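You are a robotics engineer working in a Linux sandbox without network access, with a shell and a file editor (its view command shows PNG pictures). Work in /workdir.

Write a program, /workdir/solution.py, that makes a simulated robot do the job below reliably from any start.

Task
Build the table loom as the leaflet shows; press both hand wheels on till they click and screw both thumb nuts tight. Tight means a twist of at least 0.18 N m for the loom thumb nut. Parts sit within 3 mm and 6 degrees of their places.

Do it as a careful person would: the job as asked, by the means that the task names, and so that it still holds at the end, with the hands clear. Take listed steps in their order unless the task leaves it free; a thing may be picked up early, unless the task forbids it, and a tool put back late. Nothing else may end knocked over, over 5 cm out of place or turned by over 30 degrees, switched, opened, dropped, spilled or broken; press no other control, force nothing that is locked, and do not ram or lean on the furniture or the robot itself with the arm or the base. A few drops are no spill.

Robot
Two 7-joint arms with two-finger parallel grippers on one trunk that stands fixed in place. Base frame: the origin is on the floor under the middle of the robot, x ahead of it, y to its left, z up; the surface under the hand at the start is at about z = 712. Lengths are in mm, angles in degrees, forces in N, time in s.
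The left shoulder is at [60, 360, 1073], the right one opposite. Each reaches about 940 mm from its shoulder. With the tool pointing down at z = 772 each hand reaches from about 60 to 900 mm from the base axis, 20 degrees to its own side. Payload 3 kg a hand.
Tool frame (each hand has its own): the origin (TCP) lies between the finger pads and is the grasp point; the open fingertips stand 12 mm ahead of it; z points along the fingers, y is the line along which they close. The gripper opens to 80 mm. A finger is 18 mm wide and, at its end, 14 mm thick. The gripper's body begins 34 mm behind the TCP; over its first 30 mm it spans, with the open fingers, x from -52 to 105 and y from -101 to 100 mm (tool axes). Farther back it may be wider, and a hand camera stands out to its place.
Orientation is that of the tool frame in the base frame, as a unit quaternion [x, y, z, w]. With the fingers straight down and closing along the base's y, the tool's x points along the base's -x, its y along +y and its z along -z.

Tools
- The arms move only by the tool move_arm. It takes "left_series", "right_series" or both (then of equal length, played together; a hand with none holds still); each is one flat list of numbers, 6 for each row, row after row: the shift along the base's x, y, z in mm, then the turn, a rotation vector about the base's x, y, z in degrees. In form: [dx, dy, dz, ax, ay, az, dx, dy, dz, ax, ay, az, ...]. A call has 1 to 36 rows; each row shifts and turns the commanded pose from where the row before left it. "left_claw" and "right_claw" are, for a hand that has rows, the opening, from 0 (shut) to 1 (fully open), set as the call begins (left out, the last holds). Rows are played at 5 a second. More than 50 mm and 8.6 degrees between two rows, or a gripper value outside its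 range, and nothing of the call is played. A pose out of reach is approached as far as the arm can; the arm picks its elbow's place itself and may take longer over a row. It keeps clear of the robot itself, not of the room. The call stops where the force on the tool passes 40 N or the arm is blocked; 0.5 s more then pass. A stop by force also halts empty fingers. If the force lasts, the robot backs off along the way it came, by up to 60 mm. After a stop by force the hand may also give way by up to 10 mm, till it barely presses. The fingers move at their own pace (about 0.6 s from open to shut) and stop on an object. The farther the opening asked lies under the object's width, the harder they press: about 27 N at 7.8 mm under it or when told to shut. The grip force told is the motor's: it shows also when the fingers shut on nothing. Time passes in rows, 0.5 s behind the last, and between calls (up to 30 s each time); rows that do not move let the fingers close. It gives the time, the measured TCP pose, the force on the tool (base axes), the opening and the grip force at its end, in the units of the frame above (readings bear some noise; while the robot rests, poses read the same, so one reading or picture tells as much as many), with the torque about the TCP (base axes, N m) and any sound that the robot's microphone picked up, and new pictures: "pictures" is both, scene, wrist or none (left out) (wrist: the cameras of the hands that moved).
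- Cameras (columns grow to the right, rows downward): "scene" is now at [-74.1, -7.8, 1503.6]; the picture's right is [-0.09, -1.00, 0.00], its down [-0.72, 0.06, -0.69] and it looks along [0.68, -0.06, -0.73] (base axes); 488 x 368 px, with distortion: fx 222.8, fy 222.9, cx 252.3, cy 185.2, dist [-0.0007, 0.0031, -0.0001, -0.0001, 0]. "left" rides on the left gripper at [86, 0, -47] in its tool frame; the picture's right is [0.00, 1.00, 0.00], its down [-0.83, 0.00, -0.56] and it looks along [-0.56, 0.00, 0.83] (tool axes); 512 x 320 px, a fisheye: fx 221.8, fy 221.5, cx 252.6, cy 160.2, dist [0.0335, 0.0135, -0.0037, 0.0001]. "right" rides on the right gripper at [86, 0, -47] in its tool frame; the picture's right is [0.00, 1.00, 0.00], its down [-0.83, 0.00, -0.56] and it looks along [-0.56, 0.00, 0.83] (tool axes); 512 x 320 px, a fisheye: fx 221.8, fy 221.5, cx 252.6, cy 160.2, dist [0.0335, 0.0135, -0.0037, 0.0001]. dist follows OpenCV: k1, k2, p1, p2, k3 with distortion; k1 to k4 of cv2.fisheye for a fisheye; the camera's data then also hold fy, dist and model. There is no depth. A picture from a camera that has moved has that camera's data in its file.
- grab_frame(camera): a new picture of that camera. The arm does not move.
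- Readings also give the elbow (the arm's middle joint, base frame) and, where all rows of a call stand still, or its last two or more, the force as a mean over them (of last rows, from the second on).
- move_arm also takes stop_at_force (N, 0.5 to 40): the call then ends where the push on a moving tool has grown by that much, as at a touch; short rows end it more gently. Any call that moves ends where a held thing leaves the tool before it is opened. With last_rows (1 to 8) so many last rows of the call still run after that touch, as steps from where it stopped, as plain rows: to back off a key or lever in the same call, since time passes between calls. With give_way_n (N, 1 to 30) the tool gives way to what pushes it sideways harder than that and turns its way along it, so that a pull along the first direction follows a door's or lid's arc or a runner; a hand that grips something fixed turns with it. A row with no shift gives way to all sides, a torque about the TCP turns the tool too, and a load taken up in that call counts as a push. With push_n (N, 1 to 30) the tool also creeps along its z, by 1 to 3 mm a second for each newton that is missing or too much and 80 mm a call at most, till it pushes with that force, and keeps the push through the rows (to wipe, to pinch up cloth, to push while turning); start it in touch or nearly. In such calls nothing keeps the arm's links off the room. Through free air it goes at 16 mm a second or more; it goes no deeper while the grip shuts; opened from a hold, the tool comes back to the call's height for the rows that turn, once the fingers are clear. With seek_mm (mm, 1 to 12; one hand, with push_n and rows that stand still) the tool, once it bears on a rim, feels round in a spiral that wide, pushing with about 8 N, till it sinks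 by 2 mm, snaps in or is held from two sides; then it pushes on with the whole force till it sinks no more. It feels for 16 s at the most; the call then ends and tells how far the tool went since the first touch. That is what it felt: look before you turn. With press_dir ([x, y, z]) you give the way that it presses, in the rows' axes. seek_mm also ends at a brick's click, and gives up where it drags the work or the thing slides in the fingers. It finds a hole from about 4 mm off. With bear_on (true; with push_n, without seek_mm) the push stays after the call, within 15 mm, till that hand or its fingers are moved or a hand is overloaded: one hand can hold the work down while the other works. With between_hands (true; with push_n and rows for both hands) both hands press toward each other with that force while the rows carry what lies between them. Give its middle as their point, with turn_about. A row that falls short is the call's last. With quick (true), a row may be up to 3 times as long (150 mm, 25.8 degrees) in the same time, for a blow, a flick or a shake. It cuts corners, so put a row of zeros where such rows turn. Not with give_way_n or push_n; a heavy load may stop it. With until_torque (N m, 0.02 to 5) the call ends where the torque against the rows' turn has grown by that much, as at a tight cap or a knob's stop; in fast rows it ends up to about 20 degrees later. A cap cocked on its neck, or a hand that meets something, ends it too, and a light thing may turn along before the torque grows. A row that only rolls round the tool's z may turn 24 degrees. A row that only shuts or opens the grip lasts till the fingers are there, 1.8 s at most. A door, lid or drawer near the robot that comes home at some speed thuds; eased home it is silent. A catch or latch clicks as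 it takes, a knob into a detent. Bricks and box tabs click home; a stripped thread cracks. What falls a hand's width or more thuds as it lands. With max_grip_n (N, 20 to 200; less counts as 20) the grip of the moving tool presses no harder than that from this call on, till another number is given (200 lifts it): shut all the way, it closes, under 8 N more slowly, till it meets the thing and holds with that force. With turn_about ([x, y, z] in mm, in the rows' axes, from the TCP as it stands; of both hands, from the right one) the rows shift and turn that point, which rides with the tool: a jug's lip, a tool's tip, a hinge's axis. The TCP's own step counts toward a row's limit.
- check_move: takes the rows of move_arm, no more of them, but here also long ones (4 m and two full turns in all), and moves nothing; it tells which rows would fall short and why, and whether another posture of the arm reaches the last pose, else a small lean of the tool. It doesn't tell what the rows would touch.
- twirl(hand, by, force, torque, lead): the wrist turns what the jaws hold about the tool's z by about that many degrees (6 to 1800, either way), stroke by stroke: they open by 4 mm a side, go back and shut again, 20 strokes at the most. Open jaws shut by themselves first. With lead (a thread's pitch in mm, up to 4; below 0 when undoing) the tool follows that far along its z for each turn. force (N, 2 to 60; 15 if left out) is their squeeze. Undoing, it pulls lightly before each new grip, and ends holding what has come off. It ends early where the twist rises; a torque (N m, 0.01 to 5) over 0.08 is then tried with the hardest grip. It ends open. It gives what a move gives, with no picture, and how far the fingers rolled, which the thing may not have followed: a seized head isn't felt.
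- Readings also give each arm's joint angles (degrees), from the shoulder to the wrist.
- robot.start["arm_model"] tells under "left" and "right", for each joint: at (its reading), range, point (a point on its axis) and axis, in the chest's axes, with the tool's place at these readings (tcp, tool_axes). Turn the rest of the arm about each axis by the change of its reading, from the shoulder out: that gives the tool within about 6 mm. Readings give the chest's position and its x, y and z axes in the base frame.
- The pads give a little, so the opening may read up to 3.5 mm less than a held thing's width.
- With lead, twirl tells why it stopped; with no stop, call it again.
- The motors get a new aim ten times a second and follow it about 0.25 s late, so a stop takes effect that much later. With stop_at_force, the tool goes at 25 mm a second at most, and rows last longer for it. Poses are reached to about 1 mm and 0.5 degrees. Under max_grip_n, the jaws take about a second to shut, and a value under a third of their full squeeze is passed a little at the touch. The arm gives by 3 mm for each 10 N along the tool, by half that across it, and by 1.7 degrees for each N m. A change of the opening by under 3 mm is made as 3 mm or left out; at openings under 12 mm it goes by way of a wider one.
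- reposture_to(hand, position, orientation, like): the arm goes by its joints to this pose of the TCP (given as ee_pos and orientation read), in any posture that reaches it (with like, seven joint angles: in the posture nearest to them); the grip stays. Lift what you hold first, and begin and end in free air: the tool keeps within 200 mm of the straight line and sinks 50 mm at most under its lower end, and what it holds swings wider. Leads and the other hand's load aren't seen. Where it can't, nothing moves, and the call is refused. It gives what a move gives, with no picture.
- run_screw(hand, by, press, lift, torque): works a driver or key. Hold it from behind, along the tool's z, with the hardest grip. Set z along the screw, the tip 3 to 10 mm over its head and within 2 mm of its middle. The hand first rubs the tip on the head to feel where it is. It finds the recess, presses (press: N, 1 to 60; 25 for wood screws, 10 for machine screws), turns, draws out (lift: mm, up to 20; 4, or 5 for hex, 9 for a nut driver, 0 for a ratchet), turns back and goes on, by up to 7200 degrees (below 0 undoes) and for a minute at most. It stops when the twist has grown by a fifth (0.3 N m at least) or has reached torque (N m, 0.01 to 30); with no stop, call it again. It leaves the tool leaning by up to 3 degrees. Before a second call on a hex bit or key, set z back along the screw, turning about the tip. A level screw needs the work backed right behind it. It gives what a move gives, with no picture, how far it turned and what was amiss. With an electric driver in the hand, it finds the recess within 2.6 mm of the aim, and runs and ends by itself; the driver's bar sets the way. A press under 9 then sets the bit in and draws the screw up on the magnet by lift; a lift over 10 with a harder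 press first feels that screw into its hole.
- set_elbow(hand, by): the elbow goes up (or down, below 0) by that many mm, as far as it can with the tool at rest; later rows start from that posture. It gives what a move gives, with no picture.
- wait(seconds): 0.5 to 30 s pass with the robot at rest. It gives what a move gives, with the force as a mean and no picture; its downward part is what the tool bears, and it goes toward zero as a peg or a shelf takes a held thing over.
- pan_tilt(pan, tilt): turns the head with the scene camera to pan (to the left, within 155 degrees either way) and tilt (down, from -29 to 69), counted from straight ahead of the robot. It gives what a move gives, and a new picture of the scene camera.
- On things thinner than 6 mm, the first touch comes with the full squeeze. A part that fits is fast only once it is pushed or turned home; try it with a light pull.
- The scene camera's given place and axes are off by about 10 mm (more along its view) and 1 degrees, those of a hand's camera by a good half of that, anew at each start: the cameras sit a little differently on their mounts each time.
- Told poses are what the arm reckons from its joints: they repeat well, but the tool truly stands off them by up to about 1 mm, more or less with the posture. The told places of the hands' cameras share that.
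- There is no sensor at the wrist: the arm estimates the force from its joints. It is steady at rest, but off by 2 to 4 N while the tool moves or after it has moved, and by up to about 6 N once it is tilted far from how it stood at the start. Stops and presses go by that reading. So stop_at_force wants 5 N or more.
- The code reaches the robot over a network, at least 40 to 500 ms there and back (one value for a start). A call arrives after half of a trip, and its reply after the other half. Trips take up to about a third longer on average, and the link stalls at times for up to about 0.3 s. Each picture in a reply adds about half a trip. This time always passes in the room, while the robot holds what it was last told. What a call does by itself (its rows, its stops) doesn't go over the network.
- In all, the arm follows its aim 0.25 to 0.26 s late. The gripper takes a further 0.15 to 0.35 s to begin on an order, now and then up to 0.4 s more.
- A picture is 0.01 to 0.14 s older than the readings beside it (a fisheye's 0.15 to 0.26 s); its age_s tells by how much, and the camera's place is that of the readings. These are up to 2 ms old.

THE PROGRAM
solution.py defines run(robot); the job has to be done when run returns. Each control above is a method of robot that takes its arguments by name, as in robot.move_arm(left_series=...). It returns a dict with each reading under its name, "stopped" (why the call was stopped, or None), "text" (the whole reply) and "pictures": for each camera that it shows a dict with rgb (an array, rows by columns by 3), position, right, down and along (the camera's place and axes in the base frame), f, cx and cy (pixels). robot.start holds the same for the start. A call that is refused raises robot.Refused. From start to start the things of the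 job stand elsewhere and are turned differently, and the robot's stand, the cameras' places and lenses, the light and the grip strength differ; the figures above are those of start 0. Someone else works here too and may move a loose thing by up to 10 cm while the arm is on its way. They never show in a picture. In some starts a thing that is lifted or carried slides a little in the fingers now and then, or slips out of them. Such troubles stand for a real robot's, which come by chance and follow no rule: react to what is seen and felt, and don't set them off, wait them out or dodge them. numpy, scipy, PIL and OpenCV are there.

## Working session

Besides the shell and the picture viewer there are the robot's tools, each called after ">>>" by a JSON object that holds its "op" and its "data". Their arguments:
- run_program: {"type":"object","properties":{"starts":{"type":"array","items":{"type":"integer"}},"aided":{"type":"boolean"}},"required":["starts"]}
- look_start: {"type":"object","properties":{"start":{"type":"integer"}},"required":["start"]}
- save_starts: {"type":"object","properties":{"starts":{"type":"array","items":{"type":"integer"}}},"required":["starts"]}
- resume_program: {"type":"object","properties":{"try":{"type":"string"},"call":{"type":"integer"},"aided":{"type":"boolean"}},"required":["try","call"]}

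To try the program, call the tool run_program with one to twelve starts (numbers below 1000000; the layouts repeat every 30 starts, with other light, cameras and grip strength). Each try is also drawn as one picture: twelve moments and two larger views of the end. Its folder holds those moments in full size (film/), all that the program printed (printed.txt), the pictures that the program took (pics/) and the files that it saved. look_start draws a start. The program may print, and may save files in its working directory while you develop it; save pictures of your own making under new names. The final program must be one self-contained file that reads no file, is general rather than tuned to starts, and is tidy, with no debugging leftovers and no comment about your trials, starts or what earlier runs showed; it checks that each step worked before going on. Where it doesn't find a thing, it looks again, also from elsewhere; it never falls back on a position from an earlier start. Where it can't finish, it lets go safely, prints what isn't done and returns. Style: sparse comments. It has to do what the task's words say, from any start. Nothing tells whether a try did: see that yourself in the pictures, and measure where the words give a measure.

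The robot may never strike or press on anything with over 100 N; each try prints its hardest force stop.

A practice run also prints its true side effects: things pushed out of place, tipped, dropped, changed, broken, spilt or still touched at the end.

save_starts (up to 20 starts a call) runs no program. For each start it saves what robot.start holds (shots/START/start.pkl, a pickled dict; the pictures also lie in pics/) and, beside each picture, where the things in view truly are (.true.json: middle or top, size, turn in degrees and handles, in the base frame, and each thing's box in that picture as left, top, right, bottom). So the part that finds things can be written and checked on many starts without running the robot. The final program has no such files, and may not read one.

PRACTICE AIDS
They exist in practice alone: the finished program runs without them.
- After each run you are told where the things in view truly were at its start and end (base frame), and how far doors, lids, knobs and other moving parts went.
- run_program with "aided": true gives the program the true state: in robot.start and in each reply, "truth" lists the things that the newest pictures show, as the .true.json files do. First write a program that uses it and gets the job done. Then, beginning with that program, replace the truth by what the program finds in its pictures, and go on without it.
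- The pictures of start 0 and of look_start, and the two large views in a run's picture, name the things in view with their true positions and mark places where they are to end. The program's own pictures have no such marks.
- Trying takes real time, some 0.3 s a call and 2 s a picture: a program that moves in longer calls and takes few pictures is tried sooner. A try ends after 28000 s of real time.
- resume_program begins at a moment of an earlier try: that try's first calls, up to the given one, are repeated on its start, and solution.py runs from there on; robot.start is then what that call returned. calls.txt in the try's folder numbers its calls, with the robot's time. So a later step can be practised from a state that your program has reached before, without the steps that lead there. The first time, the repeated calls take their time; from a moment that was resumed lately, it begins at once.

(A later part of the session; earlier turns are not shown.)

```bash
cd /workdir; cat src/g_plan.py src/b_parts.py
```

```text
# ---------------------------------------------------------------- planning

class Seat:
    """A part's place in the kit's frame; `entry` leads from there to where the part is still free."""

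    def __init__(self, kind, pose, entry, turns=(np.eye(4), turn(Z, 180))):
        self.kind, self.pose, self.entry, self.turns = kind, pose, entry, turns
        self.part, self.done, self.fast, self.clicks = None, False, False, 0

    def __str__(self):
        x, y = self.pose[:2, 3].tolist()
        words = ["near" * (-70 < x < 0), "far" * (x > 0), "left" * (y > 20), "right" * (y < -20), self.kind]
        return " ".join(filter(None, words))


def leaflet():
    across = turn(Z, 90)
    return ([Seat("side", shift(x, 0, 0) @ across, 17 * Z) for x in (-60, 60)]
            + [Seat("beam", shift(0, y, 30), 36 * Z, [np.eye(4)]) for y in (100, -100)]
            + [Seat("key", shift(x, y, 51) @ across, 19 * Z) for y in (100, -100) for x in (60, -60)]
            + [Seat("wheel", shift(-83, y, 30), -17 * X, [turn(X, a) for a in range(-30, 31, 15)]) for y in (100, -100)]
            + [Seat("rod", shift(0, y, 42), 22 * Z) for y in (62, -62)]
            + [Seat("blue heddle", shift(0, 16, 20), 88 * Z), Seat("yellow heddle", shift(0, -16, 20), 88 * Z),
               Seat("bar", shift(0, 0, 107), 27 * Z)]
            + [Seat("nut", shift(x, 0, 124.5), 11 * Z, [turn(Z, a) for a in range(0, 360, 90)]) for x in (60, -60)]
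            + [Seat("shuttle", shift(0, 0, 115), 12 * Z)])


def grasps(*families):
    """Tool poses in a part's frame, the widths gripped and their costs."""
    rows = [(frame @ tool((0, 0, 0), yaw, lean) @ shift(x, 0, -back), width,
             cost + (back - backs[0]) ** 2 / 40 + abs(x) / 5)
            for frame, width, leans, backs, asides, cost in families
            for yaw, lean, back, x in itertools.product((0, 180), leans, backs, asides)]
    return [np.array(column) for column in zip(*rows)]


SLIGHT, ROUND, FINE = range(-30, 31, 10), range(-180, 180, 15), range(-177, 180, 6)
SELDOM = 3.0
GRASPS = {
    "side": grasps((shift(0, 0, 92), 12, SLIGHT[1:-1], [0, 3], [0], 0)),
    "beam": grasps(*[(shift(x, 0, 0), 25, SLIGHT, [3, 6], [0], abs(x) / 20) for x in (0, -25, 25)]),
    "rod": grasps(*[(shift(x, 0, 0) @ turn(X, roll), 15.5, SLIGHT, [6, 7.5, 9], [0], abs(roll) / 15 + abs(x) / 20)
                    for roll in (0, -5, 5, -9, 9) for x in (0, -25, 25)]),
    "blue heddle": grasps((shift(0, 0, 76), 9.4, SLIGHT[1:-1], [0], [0], 0)),
    "key": grasps((shift(0, 0, 5), 18.4, ROUND, [2, 5, 8], [0], 0),
                  (shift(0, 0, 6) @ turn(Z, 90), 26, ROUND, [2, 5, 8, 11], [0], 0.3),
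                  (turn(X, 90), 26, ROUND, [3, 6, 9], [0], 0.8),
                  (shift(0, 0, 5), 18.4, FINE, [6, 9], [-4, 0, 4], SELDOM),
                  (shift(0, 0, 5) @ turn(Z, 90), 26, FINE, [6, 9], [-4, 0, 4], SELDOM)),
    "wheel": grasps((np.eye(4), 39, ROUND, [2, 5, 8], [0], 0)),
    "bar": grasps(*[(shift(x, 0, 0), 52, SLIGHT, [3, 6, 9], [0], abs(x) / 15) for x in (0, -25, 25)]),
    "nut": grasps(*[(shift(0, 0, 2) @ turn(Z, yaw), 24, leans, backs, asides, 0) for yaw in range(0, 180, 20)
                    for leans, backs, asides in ((ROUND, [5, 8, 11], [0]), (ROUND[10:15], [8, 11], [-4, 4]))]),
    "shuttle": grasps(*[(shift(x, 0, 0), 22, ROUND[8:17], [6, 9, 12], [0], abs(x) / 12) for x in (0, -12, 12)],
                      (turn(X, 90), 16.5, ROUND, [4, 8], [0], 0.5), (turn(X, 180), 22, SLIGHT, [6, 9], [0], 0)),
}
GRASPS["yellow heddle"] = GRASPS["blue heddle"]
# By how much the closing fingers may roll and turn a thing on the ground.
SKEWS = {"key": ([0, -10, 10], [0, -12, 12, -24, 24]), "nut": ([0, -8, 8, -15, 15], [0]),
         "shuttle": ([0, -10, 10, -20, 20], [0, -20, 20, -38, 38, -50, 50]),
         "beam": ([0, -12, 12], [0, -20, 20]), "rod": ([0], [0, -20, 20]), "bar": ([0, -10, 10], [0])}

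HAND = Boxes.around(mirrored([box(9, (0, 14), (-6, 12)), box(10, (1, 20), (-15, -6)), box(10.5, (1, 26), (-35, -15))], 1)
                    + [box(22, 103, (-48, -33)), box(28, 103, (-60, -48)), box(34, 104, (-110, -60)),
                       box((-54, -28), 17, (-80, -43)), box((70, 107), 17, (-80, -41)), box((30, 102), 17, (-125, -65)),
                       box(52, 52, (-260, -110)), box(95, 95, (-400, -230))])
JAWS = np.array([Y] * 3 + [-Y] * 3 + [0 * Y] * 8) / 2


def clearance(boxes, poses, obstacles, openings=None, rise=0.0):
    """For each pose how far the boxes keep from the obstacles."""
    poses, gaps = np.array(poses), [np.zeros(0)]
    centres = boxes.centre + np.zeros((len(poses), 1, 1))
    if openings is not None:
        centres = centres + JAWS * np.reshape(openings, (-1, 1, 1))
    for k in range(0, len(poses), 60):
        R, p = poses[k:k + 60, :3, :3], poses[k:k + 60, None, :3, 3]
        group = Boxes((centres[k:k + 60] @ R.transpose(0, 2, 1) + p).reshape(-1, 3),
                      (R[:, None] @ boxes.axes).reshape(-1, 3, 3), np.tile(boxes.half, (len(R), 1)))
        gaps.append(group.gaps(obstacles, 16.0, rise).reshape(len(R), -1).min(1))
    return np.concatenate(gaps)


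def leaning(poses):
    return np.degrees(np.arccos(np.clip(-poses[..., 2, 2], -1, 1)))


def squared(reach, hold):
    """The tool's pose in a thing's frame once the pads have turned and pushed the thing onto the hold's closing line."""
    T = shift(hold[:3, 3]) @ swing(reach[:3, 1], hold[:3, 1]) @ shift(-hold[:3, 3]) @ reach
    return T @ shift(0, (hold - T)[:3, 3] @ hold[:3, 1], 0)


def ways_up(thing):
    """The thing's own directions that may point up at a stopover, the best first."""
    lying = max(np.vstack([np.eye(3), -np.eye(3)]), key=lambda up: up @ thing.pose[2, :3])
    return [Z] + ([] if lying[2] > 0 else [X, Y] if lying[2] < 0 else [lying])


class Move:
    """One pick and place: `reach` and `hold` are tool poses in the thing's frame before and after the fingers shut."""

    def __init__(self, cost, arm, reach, hold, width, opening, goal, seat):
        self.cost, self.arm, self.reach, self.hold = cost, arm, reach, hold
        self.width, self.opening, self.goal, self.seat = width, opening, goal, seat


class Scene:
    """What is known to stand where, and what the arms can do among it."""

    def __init__(self, kit, arms):
        self.kit, self.arms, self.seats = kit, arms, leaflet()
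        self.mat, self.base = Thing("mat", kit, MAT), Thing("base", kit, BASE)
        self.holders = [Thing("holder", kit, shape) for shape in HOLDERS]
        self.parts = [Thing(kind, kit @ pose) for kind, pose in NESTS]
        self.room = [Thing("table", kit, TABLE)]
        self.failures, self.lost = [], []

    def move_kit(self, move):
        self.kit = move @ self.kit
        for thing in [self.mat, self.base] + self.standing():
            thing.pose = move @ thing.pose

    def standing(self, but=None):
        held = [arm.load for arm in self.arms]
        return self.holders + [t for t in self.parts if t is not but and t not in held]

    def screens(self, but=None):
        return [self.base] + self.standing(but) + self.room[1:]

    def obstacles(self, but=None, until=None):
        """Boxes around everything, with the loom built up to a seat if one is given."""
        coming = self.seats[:self.seats.index(until)] if until else []
        ghosts = [Thing(s.kind, self.kit @ s.pose) for s in coming if not s.part and s.kind != until.kind]
        return Boxes.join([t.boxes for t in [self.mat, self.room[0]] + self.screens(but) + ghosts])

    def strain(self, poses, openings, obstacles, least=0.5, shut=None):
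        """For each arm and tool pose how awkward it is to come down to; infinite where it can't be had."""
        openings = np.broadcast_to(openings, len(poses))
        cost = np.full((len(self.arms), len(poses)), np.inf)
        i = np.nonzero((leaning(poses) < 66) & (openings < 80.1))[0]
        gap = clearance(HAND, poses[i], obstacles, openings[i], RISE)
        i, gap = i[gap > least], gap[gap > least]
        if shut is not None:
            gap = np.minimum(gap, clearance(HAND, poses[i], obstacles, shut[i]) + 1)
            i, gap = i[gap > least], gap[gap > least]
        for k, arm in enumerate(self.arms if len(i) else []):
            q, margin = arm.chain.solve(poses[i])
            ease = (leaning(poses[i]) / 45) ** 2 + 3 / (gap + 0.5) + 5 / (np.abs(margin) + 1) + np.maximum(-q[:, 5], 0) / 15
            for pose in [pose for who, pose in self.failures if who is arm]:
                apart = ((poses[i] - pose) ** 2 * (1, 1, 1, 1e-4)).sum((1, 2))
                ease += 3 * np.exp(-apart / 0.3)
            cost[k, i] = np.where(margin > 1.5, ease, np.inf)
        return cost

    def pickups(self, thing, until=None):
        """For each arm and grasp the least cost of taking the thing, with the reach and the opening for that."""
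        holds, widths, costs = GRASPS[thing.kind]
        obstacles, plain = self.obstacles(thing, until), shift(-thing.middle) @ thing.pose @ holds
        across = unit(np.cross(plain[:, :3, 1], Z))
        cost = np.full((len(self.arms), len(holds)), np.inf)
        reach, opening = np.zeros(cost.shape + (4, 4)), np.zeros(cost.shape)
        if clearance(thing.shape.boxes, [shift(0, 0, 25) @ thing.pose], obstacles, None, RISE)[0] < -4:
            return cost, reach, opening
        for roll, skew, play in itertools.product(*SKEWS.get(thing.kind, ([0], [0])), (16, 7)):
            poses = plain.copy()
            poses[:, :3] = Rotation.from_rotvec(np.radians(roll) * across).as_matrix() @ plain[:, :3]
            poses = shift(thing.middle) @ turn(Z, skew) @ poses
            slant = np.radians(np.hypot(roll, skew))
            breadth = (widths + 18 * np.sin(slant)) / np.cos(slant) + play
            extra = costs + abs(skew) / 18 + abs(roll) / 10 + (16 - play) / 12
            i = np.nonzero(extra + (leaning(poses) / 45) ** 2 < np.minimum(cost.min() + 2.2, cost.min(0) - 0.3))[0]
            total = np.full(cost.shape, np.inf)
            total[:, i] = self.strain(poses[i], breadth[i], obstacles, shut=widths[i]) + extra[i]
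            k, g = np.nonzero(total < cost)
            cost[k, g], reach[k, g], opening[k, g] = total[k, g], inv(thing.pose) @ poses[g], breadth[g]
        return cost, reach, opening

    def free_places(self, thing):
        """Roomy places on the mat that the loom won't crowd, the handiest first."""
        places = lattice(np.arange(-170, 41, 15), np.arange(-325, 326, 15), MAT_Z).reshape(-1, 3)
        places = places[(places[:, 0] < -140) | (np.abs(places[:, 1]) > 220)]
        posts = Boxes.around([box(1, 1, (0, 40)) + p for p in places]).at(self.kit)
        room = posts.gaps(Boxes.join([t.boxes for t in self.screens(thing)]), 42.0)
        merit, chosen = room - np.abs(apply(self.kit, places)[:, 1] + 100) / 30 - places[:, 0] / 30, []
        for i in np.argsort(-merit):
            if all(norm(places[i] - p) > 120 for p in chosen):
                chosen.append(places[i])
        return chosen[:4]

    def stopovers(self, thing, place, up):
        """Poses in the kit's frame that set the thing down at a free place."""
        poses = [turn(Z, yaw) @ upright(up) for yaw in range(0, 360, 30)]
        poses = np.array([shift(place - Z * apply(T, thing.shape.corners)[:, 2].min()) @ T for T in poses])
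        gaps = clearance(thing.shape.boxes, self.kit @ poses, Boxes.join([t.boxes for t in self.screens(thing)]))
        return poses[gaps > 8]

    def plan(self, thing, seats, aside=False):
        """The first move on the thing's cheapest way to one of the seats; with `aside`, on a way with a stopover."""
        holds, widths, costs = GRASPS[thing.kind]
        cost, reach, opening = self.pickups(thing)
        used = np.isfinite(cost).any(0) | (costs < SELDOM)
        holds, widths, costs = holds[used], widths[used], costs[used]
        cost, reach, opening = cost[:, used], reach[:, used], opening[:, used]
        obstacles, moves = self.obstacles(thing, seats[0]), []

        def offer(goal, seat, rest):
            k, g = np.unravel_index((cost + rest).argmin(), cost.shape)
            if np.isfinite(cost[k, g] + rest[k, g]) and not (aside and seat):
                moves.append(Move(cost[k, g] + rest[k, g], self.arms[k], reach[k, g], holds[g], widths[g], opening[k, g],
                                  goal, seat))
            return rest

        onward = np.min([offer(s.pose @ T, s, self.strain(self.kit @ s.pose @ T @ holds, widths + RELEASE, obstacles))
                         for s in seats for T in s.turns], 0)
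        detour = 1.5 + 2 * min(thing.handled, 2)
        for place, (level, up) in itertools.product(self.free_places(thing), enumerate(ways_up(thing))):
            if all(m.cost > cost.min() + (detour + 3.5) * (1 + level) for m in moves) and np.isfinite(cost.min()):
                for goal in self.stopovers(thing, place, up):
                    there = self.strain(self.kit @ goal @ holds, widths + 14, obstacles)
                    onward = np.minimum(onward, offer(goal, None, there + detour + (there + costs + onward).min()))
        return min(moves, key=lambda m: m.cost, default=None)

    def resting_place(self, arm):
        """Where, in the kit's frame, an arm can put its load down as it holds it now."""
        thing, places = arm.load, [(99, inv(self.kit) @ arm.load.origin)]
        for place in self.free_places(thing) if thing.kind in LOOSE else []:
            for level, up in enumerate(ways_up(thing)):
                goals = self.stopovers(thing, place, up)
                cost = self.strain(self.kit @ goals @ arm.hold, arm.width + 14, self.obstacles())[self.arms.index(arm)]
                places += zip(cost + 2 * level + len(places) / 20, goals)
        return min(places, key=lambda p: p[0])[1]

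    def viewpoints(self, thing, taken, distances):
        """Arms and tool poses for a look at the thing from a new side, the best first."""
        choices = list(itertools.product(range(-180, 180, 30), (8, 30, 50), distances))
        poses = np.array([facing(thing.middle, *c) for c in choices])
        cost = self.strain(poses, 80.0, self.obstacles(), 12)
        probes = thing.middle + np.vstack([np.eye(3), -np.eye(3)[:2]]) * min(thing.shape.radius * 0.6, 12)
        screens = [t for t in self.screens(thing) if norm(t.middle - thing.middle) < t.shape.radius + 150]
        for j in np.nonzero(np.isfinite(cost).any(0))[0]:
            eye = apply(poses[j], EYE)
            hidden = np.any([t.hides(eye, probes, 0) for t in screens] + [np.zeros(5, bool)], 0).mean()
            new = min([angle(eye - thing.middle, view.eye - thing.middle) for view in taken] + [55])
            cost[:, j] += 5 * hidden - new / 16 + choices[j][2] / 70
            cost[:, j] += [norm(step(arm.aim, poses[j]) * (1, 1, 1, 3, 3, 3)) / 700 for arm in self.arms]
        order = np.dstack(np.unravel_index(np.argsort(cost, None), cost.shape))[0]
        return [(self.arms[k], poses[j]) for k, j in order if np.isfinite(cost[k, j])]

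    def press_postures(self, wheel):
        """Ways for one hand to hold the far side by its post while the other's fingertips touch the wheel."""
        obstacles = self.obstacles(self.seats[1].part)
        holds = np.array([self.kit @ tool((60, 0, 93), yaw, lean) for yaw in (90, -90) for lean in range(-30, 31, 10)])
        face, presses = apply(inv(self.kit), wheel.middle) - 8 * X, []
        for roll, lean, yaw in itertools.product(range(-45, 46, 15), (15, 30, 45), range(-180, 180, 15)):
            T = turn(X, roll) @ turn(Y, -lean) @ tool((0, 0, 0), yaw)
            tips = apply(T, box(9, 14, (12,)))
            weight = np.exp(2 * (tips[:, 0] - tips[:, 0].max()))
            presses.append(self.kit @ shift(face - (tips[:, 0].max(), *(weight @ tips / weight.sum())[1:])) @ T)
        presses = np.array(presses)
        hold_cost = self.strain(holds, 30.0, obstacles)
        press_cost = self.strain(shift(-6 * self.kit[:3, 0]) @ presses, 0.0, obstacles, 4.5) - (leaning(presses) / 55) ** 2
        ways = []
        for h, p in ((0, 1), (1, 0)):
            i, j = np.nonzero(np.isfinite(hold_cost[h]))[0], np.nonzero(np.isfinite(press_cost[p]))[0]
            if len(i) and len(j):
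                a, b = self.arms[h].chain.balls(holds[i]), self.arms[p].chain.balls(presses[j])
                for m, own in zip(i, a):
                    apart = (norm(own[:, None, :3] - b[:, None, :, :3]) - own[:, None, 3] - b[:, None, :, 3]).min((1, 2))
                    cost = hold_cost[h, m] + press_cost[p, j] + np.maximum(70 - apart, 0) ** 2 / 800
                    ways += [(cost[n], self.arms[h], holds[m], self.arms[p], presses[j[n]]) for n in np.argsort(cost)[:2]]
        return [way[1:] for way in sorted(ways, key=lambda w: w[0])]


RELEASE, RISE = 7.0, 160.0
LOOSE = ("key", "nut", "shuttle")

# ---------------------------------------------------------------- the kit
# The kit's frame lies in the middle of the loom base's top, x along the beams, away from their stubs.

MAT_Z, TABLE_Z = -14.0, -20.0
MAT_X, MAT_Y = (-205.0, 105.0), (-380.0, 380.0)


def tooth(x0, x1, z0, z1, lead0=2.0, lead1=2.0):
    outline = [(x0, z0), (x1, z0), (x0, z1 - 1.5 * lead0), (x0 + lead0, z1), (x1, z1 - 1.5 * lead1), (x1 - lead1, z1)]
    return np.array([(x, y, z) for x, z in outline for y in (-6, 6)], float)


def flat(outline, z):
    return np.array([(x, y, h) for x, y in outline for h in np.atleast_1d(z)], float)


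def oblong(x, y, z):
    return box(x, y, (z,))[[0, 1, 3, 2]]


def boat(quarter):
    half = quarter + [(-x, y) for x, y in quarter[::-1] if x]
    return half + [(x, -y) for x, y in half[::-1] if y]


HEDDLE = Shape([box(66.2, 3, (0, 79)), box(52.4, 4.9, (0, 10.5)), box(52.4, 4.9, (68.7, 79))])
SHAPES = {
    "side": Shape([box(80, 6, (-10, 0)), box(122, 6, (0, 20)), tooth(-12.6, 12.6, 20, 102),
                   lathe(2, (102, 3), (121, 3), (123, 1.5), n=12)]
                  + mirrored([box((19.4, 34), 6, (20, 50)), tooth(19.4, 34, 50, 102, 2, 0), tooth(34, 55.6, 20, 50, 0, 2),
                              box((55.6, 68.4), 6, (20, 36)), tooth(68.4, 93.6, 20, 50),
                              box((93.6, 106.4), 6, (20, 24)), tooth(106.4, 122, 20, 50, 2, 0)], 0)),
    "beam": Shape([lathe(0, (-43.2, 12.8), (42.2, 12.8)), lathe(0, (-52, 12), (52, 12)),
                   lathe(0, (-72.5, 6), (68, 6)), lathe(0, (-84.5, 2.5), (-82.5, 4.5), (-72, 4.5))]),
    "rod": Shape([lathe(0, (-52, 8), (52, 8)), lathe(0, (-66.3, 6), (66.3, 6))]),
    "blue heddle": HEDDLE,
    "yellow heddle": HEDDLE,
    "key": Shape([box(12.6, 6.6, (-0.6, 13)), box(5.9, 4.9, (-13, -0.6))] + mirrored([box(12.6, (6.6, 9), (-5.4, 13))], 1), 1.3),
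    "wheel": Shape([lathe(0, (-7.6, 19.9), (7.6, 19.9), n=32)], 1.5, [(lathe(0, (7.8, 4.7), n=16), X)]),
    "bar": Shape([box(74, 26, 5)], marks=[(oblong(39, 12, 5), Z)]
                 + [(lathe(2, (5, 3.7), at=(x, 0, 0), n=16), Z) for x in (-60, 60)]),
    "nut": Shape([lathe(2, (-2.5, 12.4), (6.5, 12.4), n=48), lathe(2, (-6.5, 6.5), (-2.5, 6.5))], 1.5,
                 [(lathe(2, (6.5 * s, 3.2), n=16), s * Z) for s in (-1, 1)]),
    "shuttle": Shape([flat(boat([(37.5, 0), (30.6, 6.6), (18, 10.4)]), (-8.2, 7.5))], 1.5,
                     [(flat(boat([(17, 2.2), (0, 4.8)]), 8.2), Z)]),
}
SHAPES["shuttle"].boxes = Boxes.around([box(x, y, 8) for x, y in ((21, 10.4), (30, 7.5), (36, 3))])


def posts(places, x, y, height):
    return [box(x, y, (MAT_Z + 0.6, MAT_Z + height)) + (a, b, 0) for a, b in places]


def nest_posts(xs, ys, apart, x, y, height):
    return posts([(a, b + s * apart) for a in xs for b in ys for s in (-1, 1)], x, y, height)


BASE = Shape([box(75, 125, (MAT_Z + 0.6, 0))], 3.0, [(oblong((x - 6.4, x + 6.4), 80.4, 0), Z) for x in (-60, 60)])
MAT = Shape([box(MAT_X, MAT_Y, (TABLE_Z, MAT_Z))], 6.0)
TABLE = Shape([box((-228, 600), 1000, (TABLE_Z - 40, TABLE_Z))], 500)
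HOLDERS = [Shape(pieces, 2.5) for pieces in (
    nest_posts((-165, -105), (165, 225), 11.4, 5, 4.6, 13),
    nest_posts((-105, 5), (285, 345), 10.1, 12, 3.5, 9),
    nest_posts((-10, 60), (170, 225), 9.1, 8, 3.5, 12),
    nest_posts((-40, 80), (-175, -235), 10.1, 4, 3.5, 20),
    nest_posts((-40, 80), (-295, -345), 10.1, 4, 3.5, 14),
    posts([(x, y) for x in (-148, -122) for y in (-175, -235)], 3.4, 12, 8)
    + nest_posts((-135,), (-175, -235), 17.4, 9, 2.8, 5),
    mirrored(mirrored(posts([(80, 121.7)], 3.5, 11.7, 5) + posts([(68.2, 130)], 8.3, 3.5, 5), 0), 1),
)]

FINGER = Shape([box(9, (0, 14), (-6, 12)),
                np.vstack([box(9, (4, 14), (-6,)), box(10.5, (15, 26), (-24,))]), box(10.5, (0, 26), (-40, -24))], 9)

NESTS = ([("side", shift(-50, y, -4)) for y in (345, 285)]
         + [("beam", shift(20, y, -1)) for y in (-175, -235)]
         + [("wheel", shift(-135, y, 6)) for y in (-174.5, -234.5)]
         + [("rod", shift(20, y, -6)) for y in (-295, -345)]
         + [("yellow heddle", shift(25, 170, MAT_Z)), ("blue heddle", shift(25, 225, MAT_Z)),
            ("bar", shift(-172, 30, -1) @ turn(Z, 90))])
```

```bash
cd /workdir; cat src/f_find.py src/e_fit.py; cat dev/log.py dev/ed.py L
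```

```text
# ---------------------------------------------------------------- finding loose things

# How each kind of small thing may lie: its own direction that points up, and the yaws that tell it apart.
HALF, FULL = range(0, 180, 20), range(0, 360, 20)
RESTS = {
    "key": [(Z, HALF), (X, FULL), (Y, FULL), (unit(X + Z), FULL), (-Z, HALF)],
    "nut": [(Z, [0]), (-Z, [0]), (unit(X + 1.7 * Z), range(0, 360, 45)), (X, HALF)],
    "shuttle": [(Z, HALF), (unit(Y + 2.5 * Z), FULL), (Y, FULL), (-Z, HALF)],
    "wheel": [(Z, FULL), (X, [0]), (-X, [0])],
}
# The colours that give each kind away, how high they lie and how wide their patch is.
SIGNS = {"key": (("dark",), 14, 7), "nut": (("brass", "yellow"), 9, 7), "shuttle": (("purple",), 16, 4),
         "wheel": (("red",), 15, 9)}


def upright(up):
    return turn(X, 180) if up @ Z < -0.999 else swing(up, Z)


def ground(points):
    """The height of the table, the mat or the base under points in the kit's frame."""
    x, y = points[..., 0], np.abs(points[..., 1])
    on_mat = (x > MAT_X[0]) & (x < MAT_X[1]) & (y < MAT_Y[1])
    return np.where((np.abs(x) < 75) & (y < 125), 0, np.where(on_mat, MAT_Z, TABLE_Z))


def votes(views, points, colours, things):
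    """For each point of a lattice the share of the views that show one of the colours there."""
    yes, total = 0, 0.3
    for view in views:
        pixels, seen = view.sees(points, things)
        weight = seen * (250 / norm(points - view.eye)) ** 2
        yes, total = yes + weight * sample(view.mask(*colours), pixels), total + weight
    return (yes / total).astype(np.float32)


def spots(kind, views, kit, things):
    """Where things of this kind may lie, the likeliest place first."""
    colours, height, size = SIGNS[kind]
    cell = 2.5
    points = lattice(np.arange(-232, 230, cell), np.arange(-520, 520, cell), 0)
    points[..., 2] = cv2.blur(ground(points), (7, 7)) + height
    points = apply(kit, points)
    share = votes(views, points, colours, things) ** 2
    blob = cv2.GaussianBlur(share, (0, 0), size / cell) - 0.7 * cv2.GaussianBlur(share, (0, 0), 3 * size / cell)
    peaks = np.argwhere((blob == cv2.dilate(blob, np.ones((15, 15)))) & (blob > 0.04))
    return sorted(((blob[i, j], points[i, j]) for i, j in peaks), key=lambda p: -p[0])


def track(views, thing, others, spread, tries=400, frame=None):
    """The thing as the views show it near its present pose, and a mark for the match (about 0 to 2)."""
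    fit = Fit(views, [thing], others, shift(thing.middle) if frame is None else frame, spread, tries)
    thing, mark = thing.at(fit.move @ thing.pose), fit.support + fit.score
    for view in views if thing.kind == "shuttle" else []:
        face = np.sign(thing.pose[:3, 2] @ (view.eye - thing.middle))
        yarn = sample(view.mask("purple"), view.project(apply(thing.pose, 8 * face * Z))[None, None]).item()
        mark += (0.4 * face * yarn - 0.3) / len(views)
    return thing, mark


def settled(thing, kit):
    """The thing laid flat on the ground, if it nearly lies so."""
    ups = [s * up for up, _ in RESTS[thing.kind] if np.abs(up).max() == 1 for s in (1, -1)]
    up = thing.pose[:3, :3] @ min(ups, key=lambda up: angle(up, thing.pose[2, :3]))
    pose = shift(thing.middle) @ swing(up, Z) @ shift(-thing.middle) @ thing.pose
    corners = apply(inv(kit) @ pose, thing.shape.corners)
    lifts = np.unique(ground(corners)) - corners[:, 2].min()
    lift = lifts[np.abs(lifts).argmin()]
    return thing.at(shift(lift * Z) @ pose) if angle(up, Z) < 12 and abs(lift) < 4 else None


def alike(a, b):
    """Whether two poses of a thing fill much the same space."""
    p, q = (apply(t.pose, t.shape.corners) for t in (a, b))
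    return norm(p[:, None] - q).min(1).max() < 0.25 * a.shape.radius


def identify(kind, spot, views, kit, others):
    """Marks and likely poses for a thing of this kind near a spot, the best first."""
    shape, floor = SHAPES[kind], apply(kit, Z * ground(apply(inv(kit), spot)))[2]
    guesses, found = [], []
    for up, yaws in RESTS[kind]:
        row = []
        for yaw in yaws:
            pose = turn(Z, yaw) @ upright(up) @ shift(-shape.point.mean(0))
            thing = Thing(kind, shift(*spot[:2], floor - apply(pose, shape.corners)[:, 2].min()) @ pose)
            fit = Fit(views, [thing], others, shift(thing.middle), (3, 3, 2, 3, 3, 6), 300, ())
            row.append((fit.score, thing.at(fit.move @ thing.pose)))
        guesses += sorted(row, key=lambda g: -g[0])[:3]
    for _, thing in sorted(guesses, key=lambda g: -g[0])[:9]:
        thing, mark = track(views, thing, others, (1.5, 1.5, 1.5, 6, 6, 5))
        found.append((mark - 0.15, thing))
        if thing := settled(thing, kit):
            found.append(track(views, thing, others, (1, 1, 0.6, 0.1, 0.1, 3))[::-1])
    return sorted(found, key=lambda f: -f[0])


def footprints(kind, views, kit, things):
    """Rough poses for a large part that lies flat, from the patch of its colour."""
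    shape, colours, cell, found = SHAPES[kind], COLOURS.get(kind, ("wood",)), 3.0, []
    points = lattice(np.arange(-232, 230, cell), np.arange(-520, 520, cell), MAT_Z + 15)
    own, green = (votes(views, apply(kit, points), c, things) for c in (colours, ("green",)))
    evidence = own * (ground(points) == MAT_Z if "wood" in colours else 1) - green
    for up, yaw in itertools.product({"beam": [Z], "rod": [Z], "bar": [Z, -Z]}.get(kind, [Y]), range(0, 360, 10)):
        pose, patch = turn(Z, yaw) @ upright(up) @ shift(-shape.middle), np.zeros((101, 101), np.float32)
        for piece in shape.pieces:
            cv2.fillConvexPoly(patch, cv2.convexHull((apply(pose, piece)[:, 1::-1] / cell + 50.5).astype(np.int32)), 1)
        score = cv2.filter2D(evidence, -1, 2 * patch - cv2.dilate(patch, np.ones((5, 5))))
        place = points[np.unravel_index(score.argmax(), score.shape)]
        found.append((score.max(), Thing(kind, kit @ shift(place - 4 * Z) @ pose)))
    return [thing for _, thing in sorted(found, key=lambda f: -f[0])[:8]]


def home_in(views, thing, others):
    """The mark and the pose of a large part whose place is only roughly known."""
    for spread in (8, 4, 1.5):
        thing, mark = track(views, thing, others, np.full(6, spread), 1500)
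    return mark, thing


def bystanders(views, kit, things):
    """Blocks that stand for the leaflet, which leans back, and for books or the like beside the mat."""
    cell, found = 2.5, []
    floor = lattice(np.arange(-200, 400, cell), np.arange(-680, 680, cell), TABLE_Z + 4)
    off_mat = ground(floor) == TABLE_Z
    for colours, lean in ((("white", "cream", "dark"), 28), (("maroon", "red", "blue"), 0)):
        share = cv2.blur(votes(views, apply(kit, floor), colours, things), (3, 3))
        patch = cv2.morphologyEx(((share > 0.45) & off_mat).astype(np.uint8), cv2.MORPH_CLOSE, np.ones((5, 5)))
        for outline in cv2.findContours(patch, cv2.RETR_EXTERNAL, cv2.CHAIN_APPROX_NONE)[0]:
            if cv2.contourArea(outline) * cell ** 2 < 5000:
                continue
            rim = floor[outline[:, 0, 1], outline[:, 0, 0]]
            away = heading(rim.mean(0) - np.clip(rim.mean(0), (MAT_X[0], MAT_Y[0], 0), (MAT_X[1], MAT_Y[1], 0)))
            lines = []
            for yaw in np.arange(away - 35, away + 35, 0.5):
                x = apply(turn(Z, -yaw), rim)[:, 0]
                lines += [((np.abs(x - d) < 2.5).sum(), yaw, d) for d in x.min() + np.arange(0, 50, 1.0)]
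            _, yaw, distance = max(lines)
            frame = turn(Z, yaw) @ shift(distance + cell, 0, TABLE_Z)
            x, y, _ = apply(inv(frame), rim).T
            ends = y[np.abs(x) < 12].min() - 3, y[np.abs(x) < 12].max() + 3
            frame = kit @ frame @ turn(Y, lean)
            wall = lattice(np.arange(56, 300, 2.0), np.linspace(*ends, 20)[4:-4], 130)[..., ::-1]
            height = 330
            for view in [] if lean else views:
                pixels, seen = view.sees(apply(frame, wall), things)
                clear = (seen & (sample(view.mask(*colours), pixels) < 0.3)).mean(1) > 0.8
                height = wall[clear, 0, 2].min(initial=height)
            found.append(Thing("bystander", frame, Shape([box((0 if lean else -10, 200), ends, (0, height))], 50)))
    return found

# ---------------------------------------------------------------- fitting shapes to pictures

def fingers(pose, width):
    return [Thing("finger", pose @ turn(Z, a) @ shift(0, width / 2, 0), FINGER) for a in (0, 180)]


class Edges:
    """The points on the edges of some things that show in a view."""

    def __init__(self, view, things, others, most=900):
        rows = []
        for k, thing in enumerate(things):
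            s = thing.shape
            sight = unit(apply(inv(thing.pose), view.eye) - s.point)
            a, b = (sight * s.n1).sum(1), (sight * s.n2).sum(1)
            i = np.nonzero((a * b < 0) | (s.sharp & (np.minimum(a, b) > 0.12)))[0]
            R = thing.pose[:3, :3].T
            rows.append(np.c_[apply(thing.pose, s.point[i]), s.tangent[i] @ R * s.pitch, (s.n1 + s.n2)[i] @ R,
                              (a * b)[i] < 0, np.full(len(i), k)])
        rows = np.vstack(rows)
        pixel = view.project(rows[:, :3])
        length = norm(view.project(rows[:, :3] + rows[:, 3:6]) - pixel) * view.frames(pixel)
        spacing = max(2.0, length.sum() / most)
        rows = rows[np.diff(np.cumsum(np.r_[0, length]) // spacing) > 0]
        for group, grow in ((things, -0.15), (others, -0.15), (view.fingers, 1.5)):
            for thing in group:
                rows = rows[~thing.hides(view.eye, rows[:, :3], grow)]
        self.view, self.kinds, self.owner = view, [t.kind for t in things], rows[:, 10].astype(int)
        self.point = rows[:, :3]
        sight = unit(self.point - view.eye)
        out = unit(np.cross(sight, rows[:, 3:6]))
        out *= np.sign((out * rows[:, 6:9]).sum(1))[:, None]
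        self.rim = rows[:, 9] > 0
        for k, thing in enumerate(things):
            i = self.rim & (self.owner == k)
            self.rim[i] = ~thing.hides(view.eye, (self.point + out + 2 * thing.shape.radius * sight)[i], 0)
        self.pixel = view.project(self.point)
        slopes = np.stack([view.project(self.point + 0.1 * e) - self.pixel for e in np.eye(3)], 2) * 10
        self.along = unit((slopes @ rows[:, 3:6, None])[..., 0])
        across = self.along[:, ::-1] * (1, -1)
        self.across = across * np.where((across * (slopes @ out[..., None])[..., 0]).sum(1) < 0, -1, 1)[:, None]
        self.rate = (self.across[:, None] @ slopes)[:, 0]

    def jacobian(self, frame):
        """How far each point goes outward in the picture for a small move in the given frame."""
        rate = self.rate @ frame[:3, :3]
        return np.c_[rate, np.radians(np.cross(apply(inv(frame), self.point), rate))]

    def profiles(self, offsets, exact=False):
        """At each offset outward of each point: how strong an edge is there, and how much the own colour ends."""
        if not len(self.point):
            return np.zeros((2, 0, len(offsets)))
        pace = offsets[1] - offsets[0]
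        pixels = self.pixel[:, None] + offsets[:, None] * self.across[:, None]
        colours = sum(sample(self.view.image, pixels + t * self.along[:, None], cv2.INTER_CUBIC) for t in (-1.1, 0, 1.1))
        shades = np.maximum(colours / 3, 0) + 18
        # Logarithms treat light and shade alike, but shift an edge toward its darker side.
        shades = shades ** 1.6 / (1.5 * (shades ** 1.6).mean(1, keepdims=True)) if exact else np.log(shades)
        strength = norm(gaussian_filter1d(shades, 0.7 / pace, axis=1, order=1, mode="nearest")) / pace
        own = np.zeros(strength.shape)
        for k in np.unique(self.owner):
            mask = self.view.mask(*COLOURS.get(self.kinds[k], ("wood",)))
            own[self.owner == k] = sample(mask, pixels[self.owner == k])
        ends = -gaussian_filter1d(own, 1.8 / pace, axis=1, order=1, mode="nearest") * 2.5 * 1.8 / pace
        return strength, ends * self.rim[:, None]


DICE = np.random.default_rng(0).standard_normal((1500, 6))
DICE[0] = 0
FAINT, SWELL, WEIGHT = 0.09, 0.4, 0.5


def rough_move(edges, frame, spread, tries):
    """The move within the spread that lays the edges best onto the pictures, and its score."""
    J = np.vstack([e.jacobian(frame) for e in edges]) * spread
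    reach = int(np.clip(2.5 * np.percentile(norm(J), 90) + 4, 6, 40))
    strength, ends = np.concatenate([e.profiles(np.arange(-reach, reach + 1.0)) for e in edges], 1)
    merit = gaussian_filter1d(strength ** 2 / (strength ** 2 + FAINT ** 2), 0.7, axis=1) * 0.5 + ends
    merit[:, [0, -1]] = 0
    best, rows = np.zeros(6), np.arange(len(J))[:, None]
    for scale, count in ((1.1, tries), (0.45, tries // 3), (0.2, tries // 4), (0.08, tries // 4)):
        moves = best + scale * DICE[:count] * (np.array(spread) > 0)
        score = merit[rows, np.clip(J @ moves.T + reach + 0.5, 0, 2 * reach).astype(int)].mean(0)
        score -= 0.003 * (moves ** 2).sum(1)
        best = moves[score.argmax()]
    return best * spread, score.max()


class Fit:
    """Moves things as one body, by about `spread` in the axes of `frame`, so that their edges match the views."""

    def __init__(self, views, things, others, frame, spread, tries=400, rounds=(3.0, 2.0, 1.5)):
        spread = np.array(spread, float)
        self.step, self.support, self.count, self.information = np.zeros(6), 0.0, 0, np.zeros((6, 6))
        self.frame, self.score = frame, 0.0
        middles = np.array([t.middle for t in things])
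        girth = max(t.shape.radius for t in things) + 2 * spread[:3].max()
        screens = [[t for t in others if t.hides(view.eye, middles, girth).any()] for view in views]
        for reach in (None,) * (tries > 0) + rounds:
            moved = [t.at(self.move @ t.pose) for t in things]
            edges = [Edges(view, moved, screen) for view, screen in zip(views, screens)]
            self.count = sum(len(e.point) for e in edges)
            if self.count < 12:
                self.support = self.score = 0.0
                return
            if reach is None:
                self.step, self.score = rough_move(edges, frame, spread, tries)
            else:
                self.refine(edges, spread, reach)

    @property
    def move(self):
        return self.frame @ small(self.step) @ inv(self.frame)

    def refine(self, edges, spread, reach):
        offsets = np.arange(-7, 7.1, 0.5)
        J = np.vstack([e.jacobian(self.frame @ shift(self.step[:3])) for e in edges])
        strength, ends = np.concatenate([e.profiles(offsets, True) for e in edges], 1)
        a, b, c = strength[:, :-2], strength[:, 1:-1], strength[:, 2:]
        place = offsets[1:-1] + 0.25 * (c - a) / np.maximum(2 * b - a - c, 1e-9)
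        merit = (b > a) * (b >= c) * b ** 2 / (b ** 2 + FAINT ** 2) * np.maximum(0.5 + ends[:, 1:-1], 0.1)
        # A seventh unknown lets all outlines swell a little, so that blur is not taken for nearness.
        J = np.c_[J, np.concatenate([e.rim for e in edges])]
        prior, change = 1 / np.r_[spread ** 2 + 1e-8, SWELL ** 2], np.zeros(7)
        for width in np.linspace(reach / 2, reach / 3, 4):
            miss = np.clip(place - (J @ change)[:, None], -9, 9)
            pull = WEIGHT * merit * np.exp(-0.5 * (miss / width) ** 2)
            information = (J.T * pull.sum(1)) @ J
            change += np.linalg.solve(information + np.diag(prior),
                                      J.T @ (pull * miss).sum(1) - prior * (np.r_[self.step, 0] + change))
        self.step, self.information = self.step + change[:6], information[:6, :6] / WEIGHT
        self.support = float((merit * np.exp(-0.5 * (miss / 0.8) ** 2)).max(1).mean())


def calibrate(views, things, kit):
    """The camera's offset on its mount and the kit's frame, from views of things that lie in that frame."""
    offset = np.eye(4)
    slack = np.diag(np.square([0.5, 0.5, 0.5, 0.1, 0.1, 0.1]))
    for spread, tries in (((11, 11, 8, 0.6, 0.6, 1.2), 1500), ((3, 3, 3, 0.4, 0.4, 0.4), 400), ((2, 2, 2, 1, 1, 1), 0)):
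        seen = []
        for view in views:
            view.pose = view.told @ offset
            fit = Fit([view], [t.at(kit @ t.pose) for t in things], [], shift(view.eye), spread, tries)
            doubt = np.linalg.inv(fit.information + 1e-4 * np.eye(6)) * 4 + slack
            seen.append((view.told, inv(kit) @ inv(fit.move) @ view.pose, np.linalg.cholesky(np.linalg.inv(doubt)).T,
                         fit.support))

        def misses(v):
            return np.concatenate([weight @ step(told @ offset @ small(v[:6]), kit @ small(v[6:]) @ camera)
                                   for told, camera, weight, _ in seen]
                                  + [rotvec(kit @ small(v[6:]))[:2] / 0.1, v / 15])

        found = least_squares(misses, np.zeros(12), loss="soft_l1").x
        found = least_squares(misses, found, loss="cauchy", f_scale=2).x
        offset, kit = offset @ small(found[:6]), kit @ small(found[6:])
    for view in views:
        view.pose = view.told @ offset
    return offset, kit, np.median([s[3] for s in seen])

# ================================================================ dev harness
import pickle, time, traceback
np.set_printoptions(precision=1,suppress=True,linewidth=200,sign=' ')
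class D: n=0; truth={}; now=[]; snaps=[]; B=None; depth=0; f=None; quiet=0; states={}
def log(*a):
    if D.f is None: D.f=open('log.txt','w')
    D.f.write('%4d %6.1f '%(D.n,D.B.link.state['time'] if D.B else 0)+' '*D.depth+' '.join(str(x) for x in a)+'\n'); D.f.flush()
def f1(v): return '['+' '.join('%.1f'%x for x in np.ravel(v))+']'
def kitp(p): return f1(apply(inv(D.B.scene.kit),p))
def terr(th):
    nm={'wheel':'hand wheel'}.get(th.kind,th.kind)
    T=[t for t in D.now if nm in t['name']]
    if not T: return ''
    t=min(T,key=lambda t:norm(t['centre']-th.middle))
    return 'TRUE err'+f1(th.middle-t['centre'])+' yaw %.1f/%d tilt %.1f/%d'%(heading(th.pose[:3,0])%180,t['yaw']%180,angle(th.pose[:3,2],Z),t['tilt'])
_call=Link.call
def call(self,control,**k):
    D.n+=1
    r=_call(self,control,**k)
    if control=='grab_frame': D.now=r.get('truth') or []
    extra=[l for l in r.get('text','').split('\n') if l and not l.startswith(('time','left_','right_','chest','head','left joint','right joint','stops so far','picture','truth'))]
    if control!='grab_frame':
        h=k.get('hand') or ('left' if 'left_series' in k else 'right')
        if extra or 'stop_at_force' in k or D.verbose:
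            log('.',control,h[0],f1(r[h+'_ee_pos']),'F',f1(r[h+'_wrist_force']),'T',r[h+'_ft_torque'][2],'w',r[h+'_width'],' | '.join(extra).replace("the force on the tool changed by as much as was asked; the commanded pose now lies on the row's line, as far along as the tool got",'touch')[:260])
    return r
Link.call=call; D.verbose=False
def state():
    B=D.B; s=B.scene
    return dict(kit=s.kit,parts=[(t.kind,t.pose,t.sure,t.handled) for t in s.parts],room=[(t.kind,t.pose,t.shape.pieces) for t in s.room],
        seats=[(s.parts.index(x.part) if x.part else None,x.done,x.pose.copy()) for x in s.seats],lost=[(t.kind,t.pose) for t in s.lost],
        arms=[(a.offset,a.cast,s.parts.index(a.load) if a.load else None,a.hold,a.pose,a.width) for a in B.arms])
def restore(B,S):
    s=B.scene; s.move_kit(S['kit']@inv(s.kit)); s.parts=[]
    for k,p,su,h in S['parts']: t=Thing(k,np.array(p)); t.sure=su; t.handled=h; s.parts.append(t)
    s.room=[Thing(k,p,Shape(pc,500 if k=='table' else 50)) for k,p,pc in S['room']]; s.lost=[Thing(*x) for x in S['lost']]
    for x,(i,d,p) in zip(s.seats,S['seats']): x.part=None if i is None else s.parts[i]; x.done=d; x.pose=p; x.fast=d and x.kind in('wheel','nut')
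    for a,(o,c,l,h,_,w) in zip(B.arms,S['arms']): a.offset=o; a.cast=c; a.load=None if l is None else s.parts[l]; a.hold=a.first_hold=h; a.gripped=w
_snap=Arm.snap
def snap(self):
    v=_snap(self); v.n=D.n; D.snaps.append(dict(n=D.n,arm=self.name,truth=D.now,state=state())); return v
Arm.snap=snap
def show(x):
    if isinstance(x,Thing): return x.kind+kitp(x.middle)
    if isinstance(x,Arm): return x.name
    if isinstance(x,Move): return 'move'
    if isinstance(x,View): return 'v%d'%x.n
    if isinstance(x,np.ndarray): return f1(x[:3,3]) if x.shape==(4,4) else f1(x)
    if isinstance(x,list): return '('+','.join(show(y) for y in x[:4])+')'
    if isinstance(x,float): return '%.2f'%x
    return str(x)
def wrap(cls,name,before=True,after=None,verbose=False):
    f=getattr(cls,name,None)
    if f is None: return
    def g(self,*a,**k):
        if before: log(name,*[show(x) for x in a],*(['%s=%s'%(q,show(x)) for q,x in k.items()]))
        D.depth+=1; v=D.verbose; D.verbose=v or verbose
        try: r=f(self,*a,**k)
        finally: D.depth-=1; D.verbose=v
        if after: log(name,'->',after(self,r,*a))
        return r
    setattr(cls,name,g)
def descr(sc,m,th,*a):
    if not m: return 'NONE'
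    A=th.pose@m.reach; B=sc.kit@m.goal@m.hold; c=m.arm.chain
    return '%s c%.1f w%d o%d pick(l%d y%d m%d) put(l%d y%d m%d) hold%s %s'%(m.arm.name[0],m.cost,m.width,m.opening,leaning(A),c.split(A)[1],c.solve([A])[1][0],leaning(B),c.split(B)[1],c.solve([B])[1][0],f1(m.hold[:3,3]),m.seat or ('stage',m.goal[:3,3].round().tolist(),round(angle(m.goal[:3,2],Z))))
for n in 'survey search grasp put slide_heddles straighten carry review set_down'.split(): wrap(Builder,n)
wrap(Builder,'press',verbose=True); wrap(Builder,'tighten'); wrap(Builder,'twist',after=lambda s,r,*a:r,verbose=True)
wrap(Builder,'inspect',after=lambda s,r,t,*a:show(t)+' up'+f1(t.pose[2,:3])+terr(t))
wrap(Builder,'lower',False,lambda s,r,a,g,e:str(r)+' miss'+f1(step(g,a.pose@inv(a.hold)))+('' if r else ' !!'))
wrap(Builder,'shows_seated',False,lambda s,r,*a:str(r[0])+('' if r[0] else ' !!'))
_ms=Arm.misses
def misses(self,goal):
    r=_ms(self,goal)
    if r and norm(step(self.aim,goal))<1: log('!! misses',self.name,f1(step(goal,self.pose)),f1(self.reading('joint angles')))
    return r
Arm.misses=misses
wrap(Builder,'discover',False,lambda s,r,k,*a:' '.join(show(t) for t in s.scene.parts if t.kind==k))
wrap(Scene,'plan',False,descr)
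_un=Builder.unwind
def unwind(self,arm):
    q=arm.reading('joint angles'); p=arm.chain.solve([arm.pose])[0][0]
    if np.abs(q-p).max()>45 or arm.cramped: log('wound',arm.name,arm.cramped,q.round().tolist(),p.round().tolist())
    return _un(self,arm)
Builder.unwind=unwind
_g=Builder.gauge
def gauge(self,arm,near):
    D.quiet+=1; D.marks=[]; h=arm.hold
    try: r=_g(self,arm,near)
    finally: D.quiet-=1
    log('gauge',arm.load.kind,'v%d'%D.n,'marks',' '.join('%.2f'%m for m in D.marks),f1(step(inv(h),inv(arm.hold))),'' if r else 'MOVED','SLID'*bool(arm.slid),terr(arm.load.at(arm.pose@inv(arm.hold))))
    return r
Builder.gauge=gauge; D.marks=[]
_hi=home_in
def home_in(views,thing,others):
    D.quiet+=1
    try: r=_hi(views,thing,others)
    finally: D.quiet-=1
    if r[0]>.55: log('home_in',show(views),show(thing),show(r[1]),'mark %.2f'%r[0],terr(r[1]))
    return r
_adv=Builder.advance
def advance(self,seat):
    log('=====',seat,'cpu %.0f'%time.process_time()); D.states[D.n]=state()
    if STOP and STOP in str(seat): raise KeyboardInterrupt
    return _adv(self,seat)
Builder.advance=advance
_tr=Trouble.__init__
def tinit(self,*a): _tr(self,*a); log('!! TROUBLE',*a)
Trouble.__init__=tinit
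_track=track
def track(views,thing,others,spread,tries=400,frame=None):
    r=_track(views,thing,others,spread,tries,frame)
    D.marks.append(r[1])
    if not D.quiet:
        F=shift(thing.middle) if frame is None else frame
        log('track',thing.kind,show(views),'mark %.2f'%r[1],f1(step(np.eye(4),inv(F)@r[0].pose@inv(thing.pose)@F)),terr(r[0]))
    return r
_ident=identify
def identify(kind,spot,views,*a,**k):
    D.quiet+=1
    try: r=_ident(kind,spot,views,*a,**k)
    finally: D.quiet-=1
    if r: log('identify',show(views),show(r[0][1]),'mark %.2f rival %.2f'%(r[0][0],max([m for m,t in r if not alike(t,r[0][1])],default=0)),'up',f1(r[0][1].pose[2,:3]))
    return r
_mk=Scene.move_kit
def move_kit(self,move):
    K=self.kit; _mk(self,move)
    if D.B: log('kit',f1(self.kit[:3,3]),'yaw %.2f'%heading(self.kit[:3,0]),'by',f1(step(K,self.kit)[:3]))
Scene.move_kit=move_kit
_init=Builder.__init__
def init(self,robot):
    if RESUME: robot.start.setdefault('arm_model',AM)
    _init(self,robot); D.B=self
    if RESUME:
        import base64
        D.n,S=pickle.loads(base64.b64decode(RESUME)); restore(self,S); self.survey=lambda:None
Builder.__init__=init
_run=run
def run(robot):
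    try: _run(robot)
    except KeyboardInterrupt: pass
    except Exception: log(traceback.format_exc()); print(traceback.format_exc()[-600:])
    finally:
        log('END cpu %.0f'%time.process_time()); pickle.dump((D.snaps,D.states),open('snaps.pkl','wb'))
def sub(f,a,b,n=1):
    s=open(f).read(); assert s.count(a)>=1,(f,a); open(f,'w').write(s.replace(a,b) if n==0 else s.replace(a,b,n))
def between(f,a,b,new):
    s=open(f).read(); i=s.index(a); j=s.index(b,i) if b else len(s); open(f,'w').write(s[:i]+new+s[j:])
A,B,C,D,E,F,G,H,I=sorted(__import__('glob').glob('/workdir/src/*.py'))[:9]; LOG='/workdir/dev/log.py'
#!/bin/bash
# L run from to [grep -v pattern]
awk -v a=$2 -v b=$3 '$1>=a && $1<=b' /workdir/runs/$1/log.txt | grep -v "${4:-zzzz}" | grep -v "${K:-kit \[}" | sed 's/^ *\([0-9]*\) *[0-9.]* */\1 /; s/-0\.0\b/0/g; s/\([ []\)0\.0\b/\10/g; s/move_arm //; s/stopped in row [0-9]* ([a-z]* hand): //; s/ T [-0-9.]* w/ w/; s/; the commanded pose is now the measured one//; s/([a-z ,]* key)$//; s/ cpu [0-9]*//; s/hand out of reach, approached as far as the arm can/OOR/; s/ (1 is at the shoulder)//' | cut -c1-${W:-190}
```

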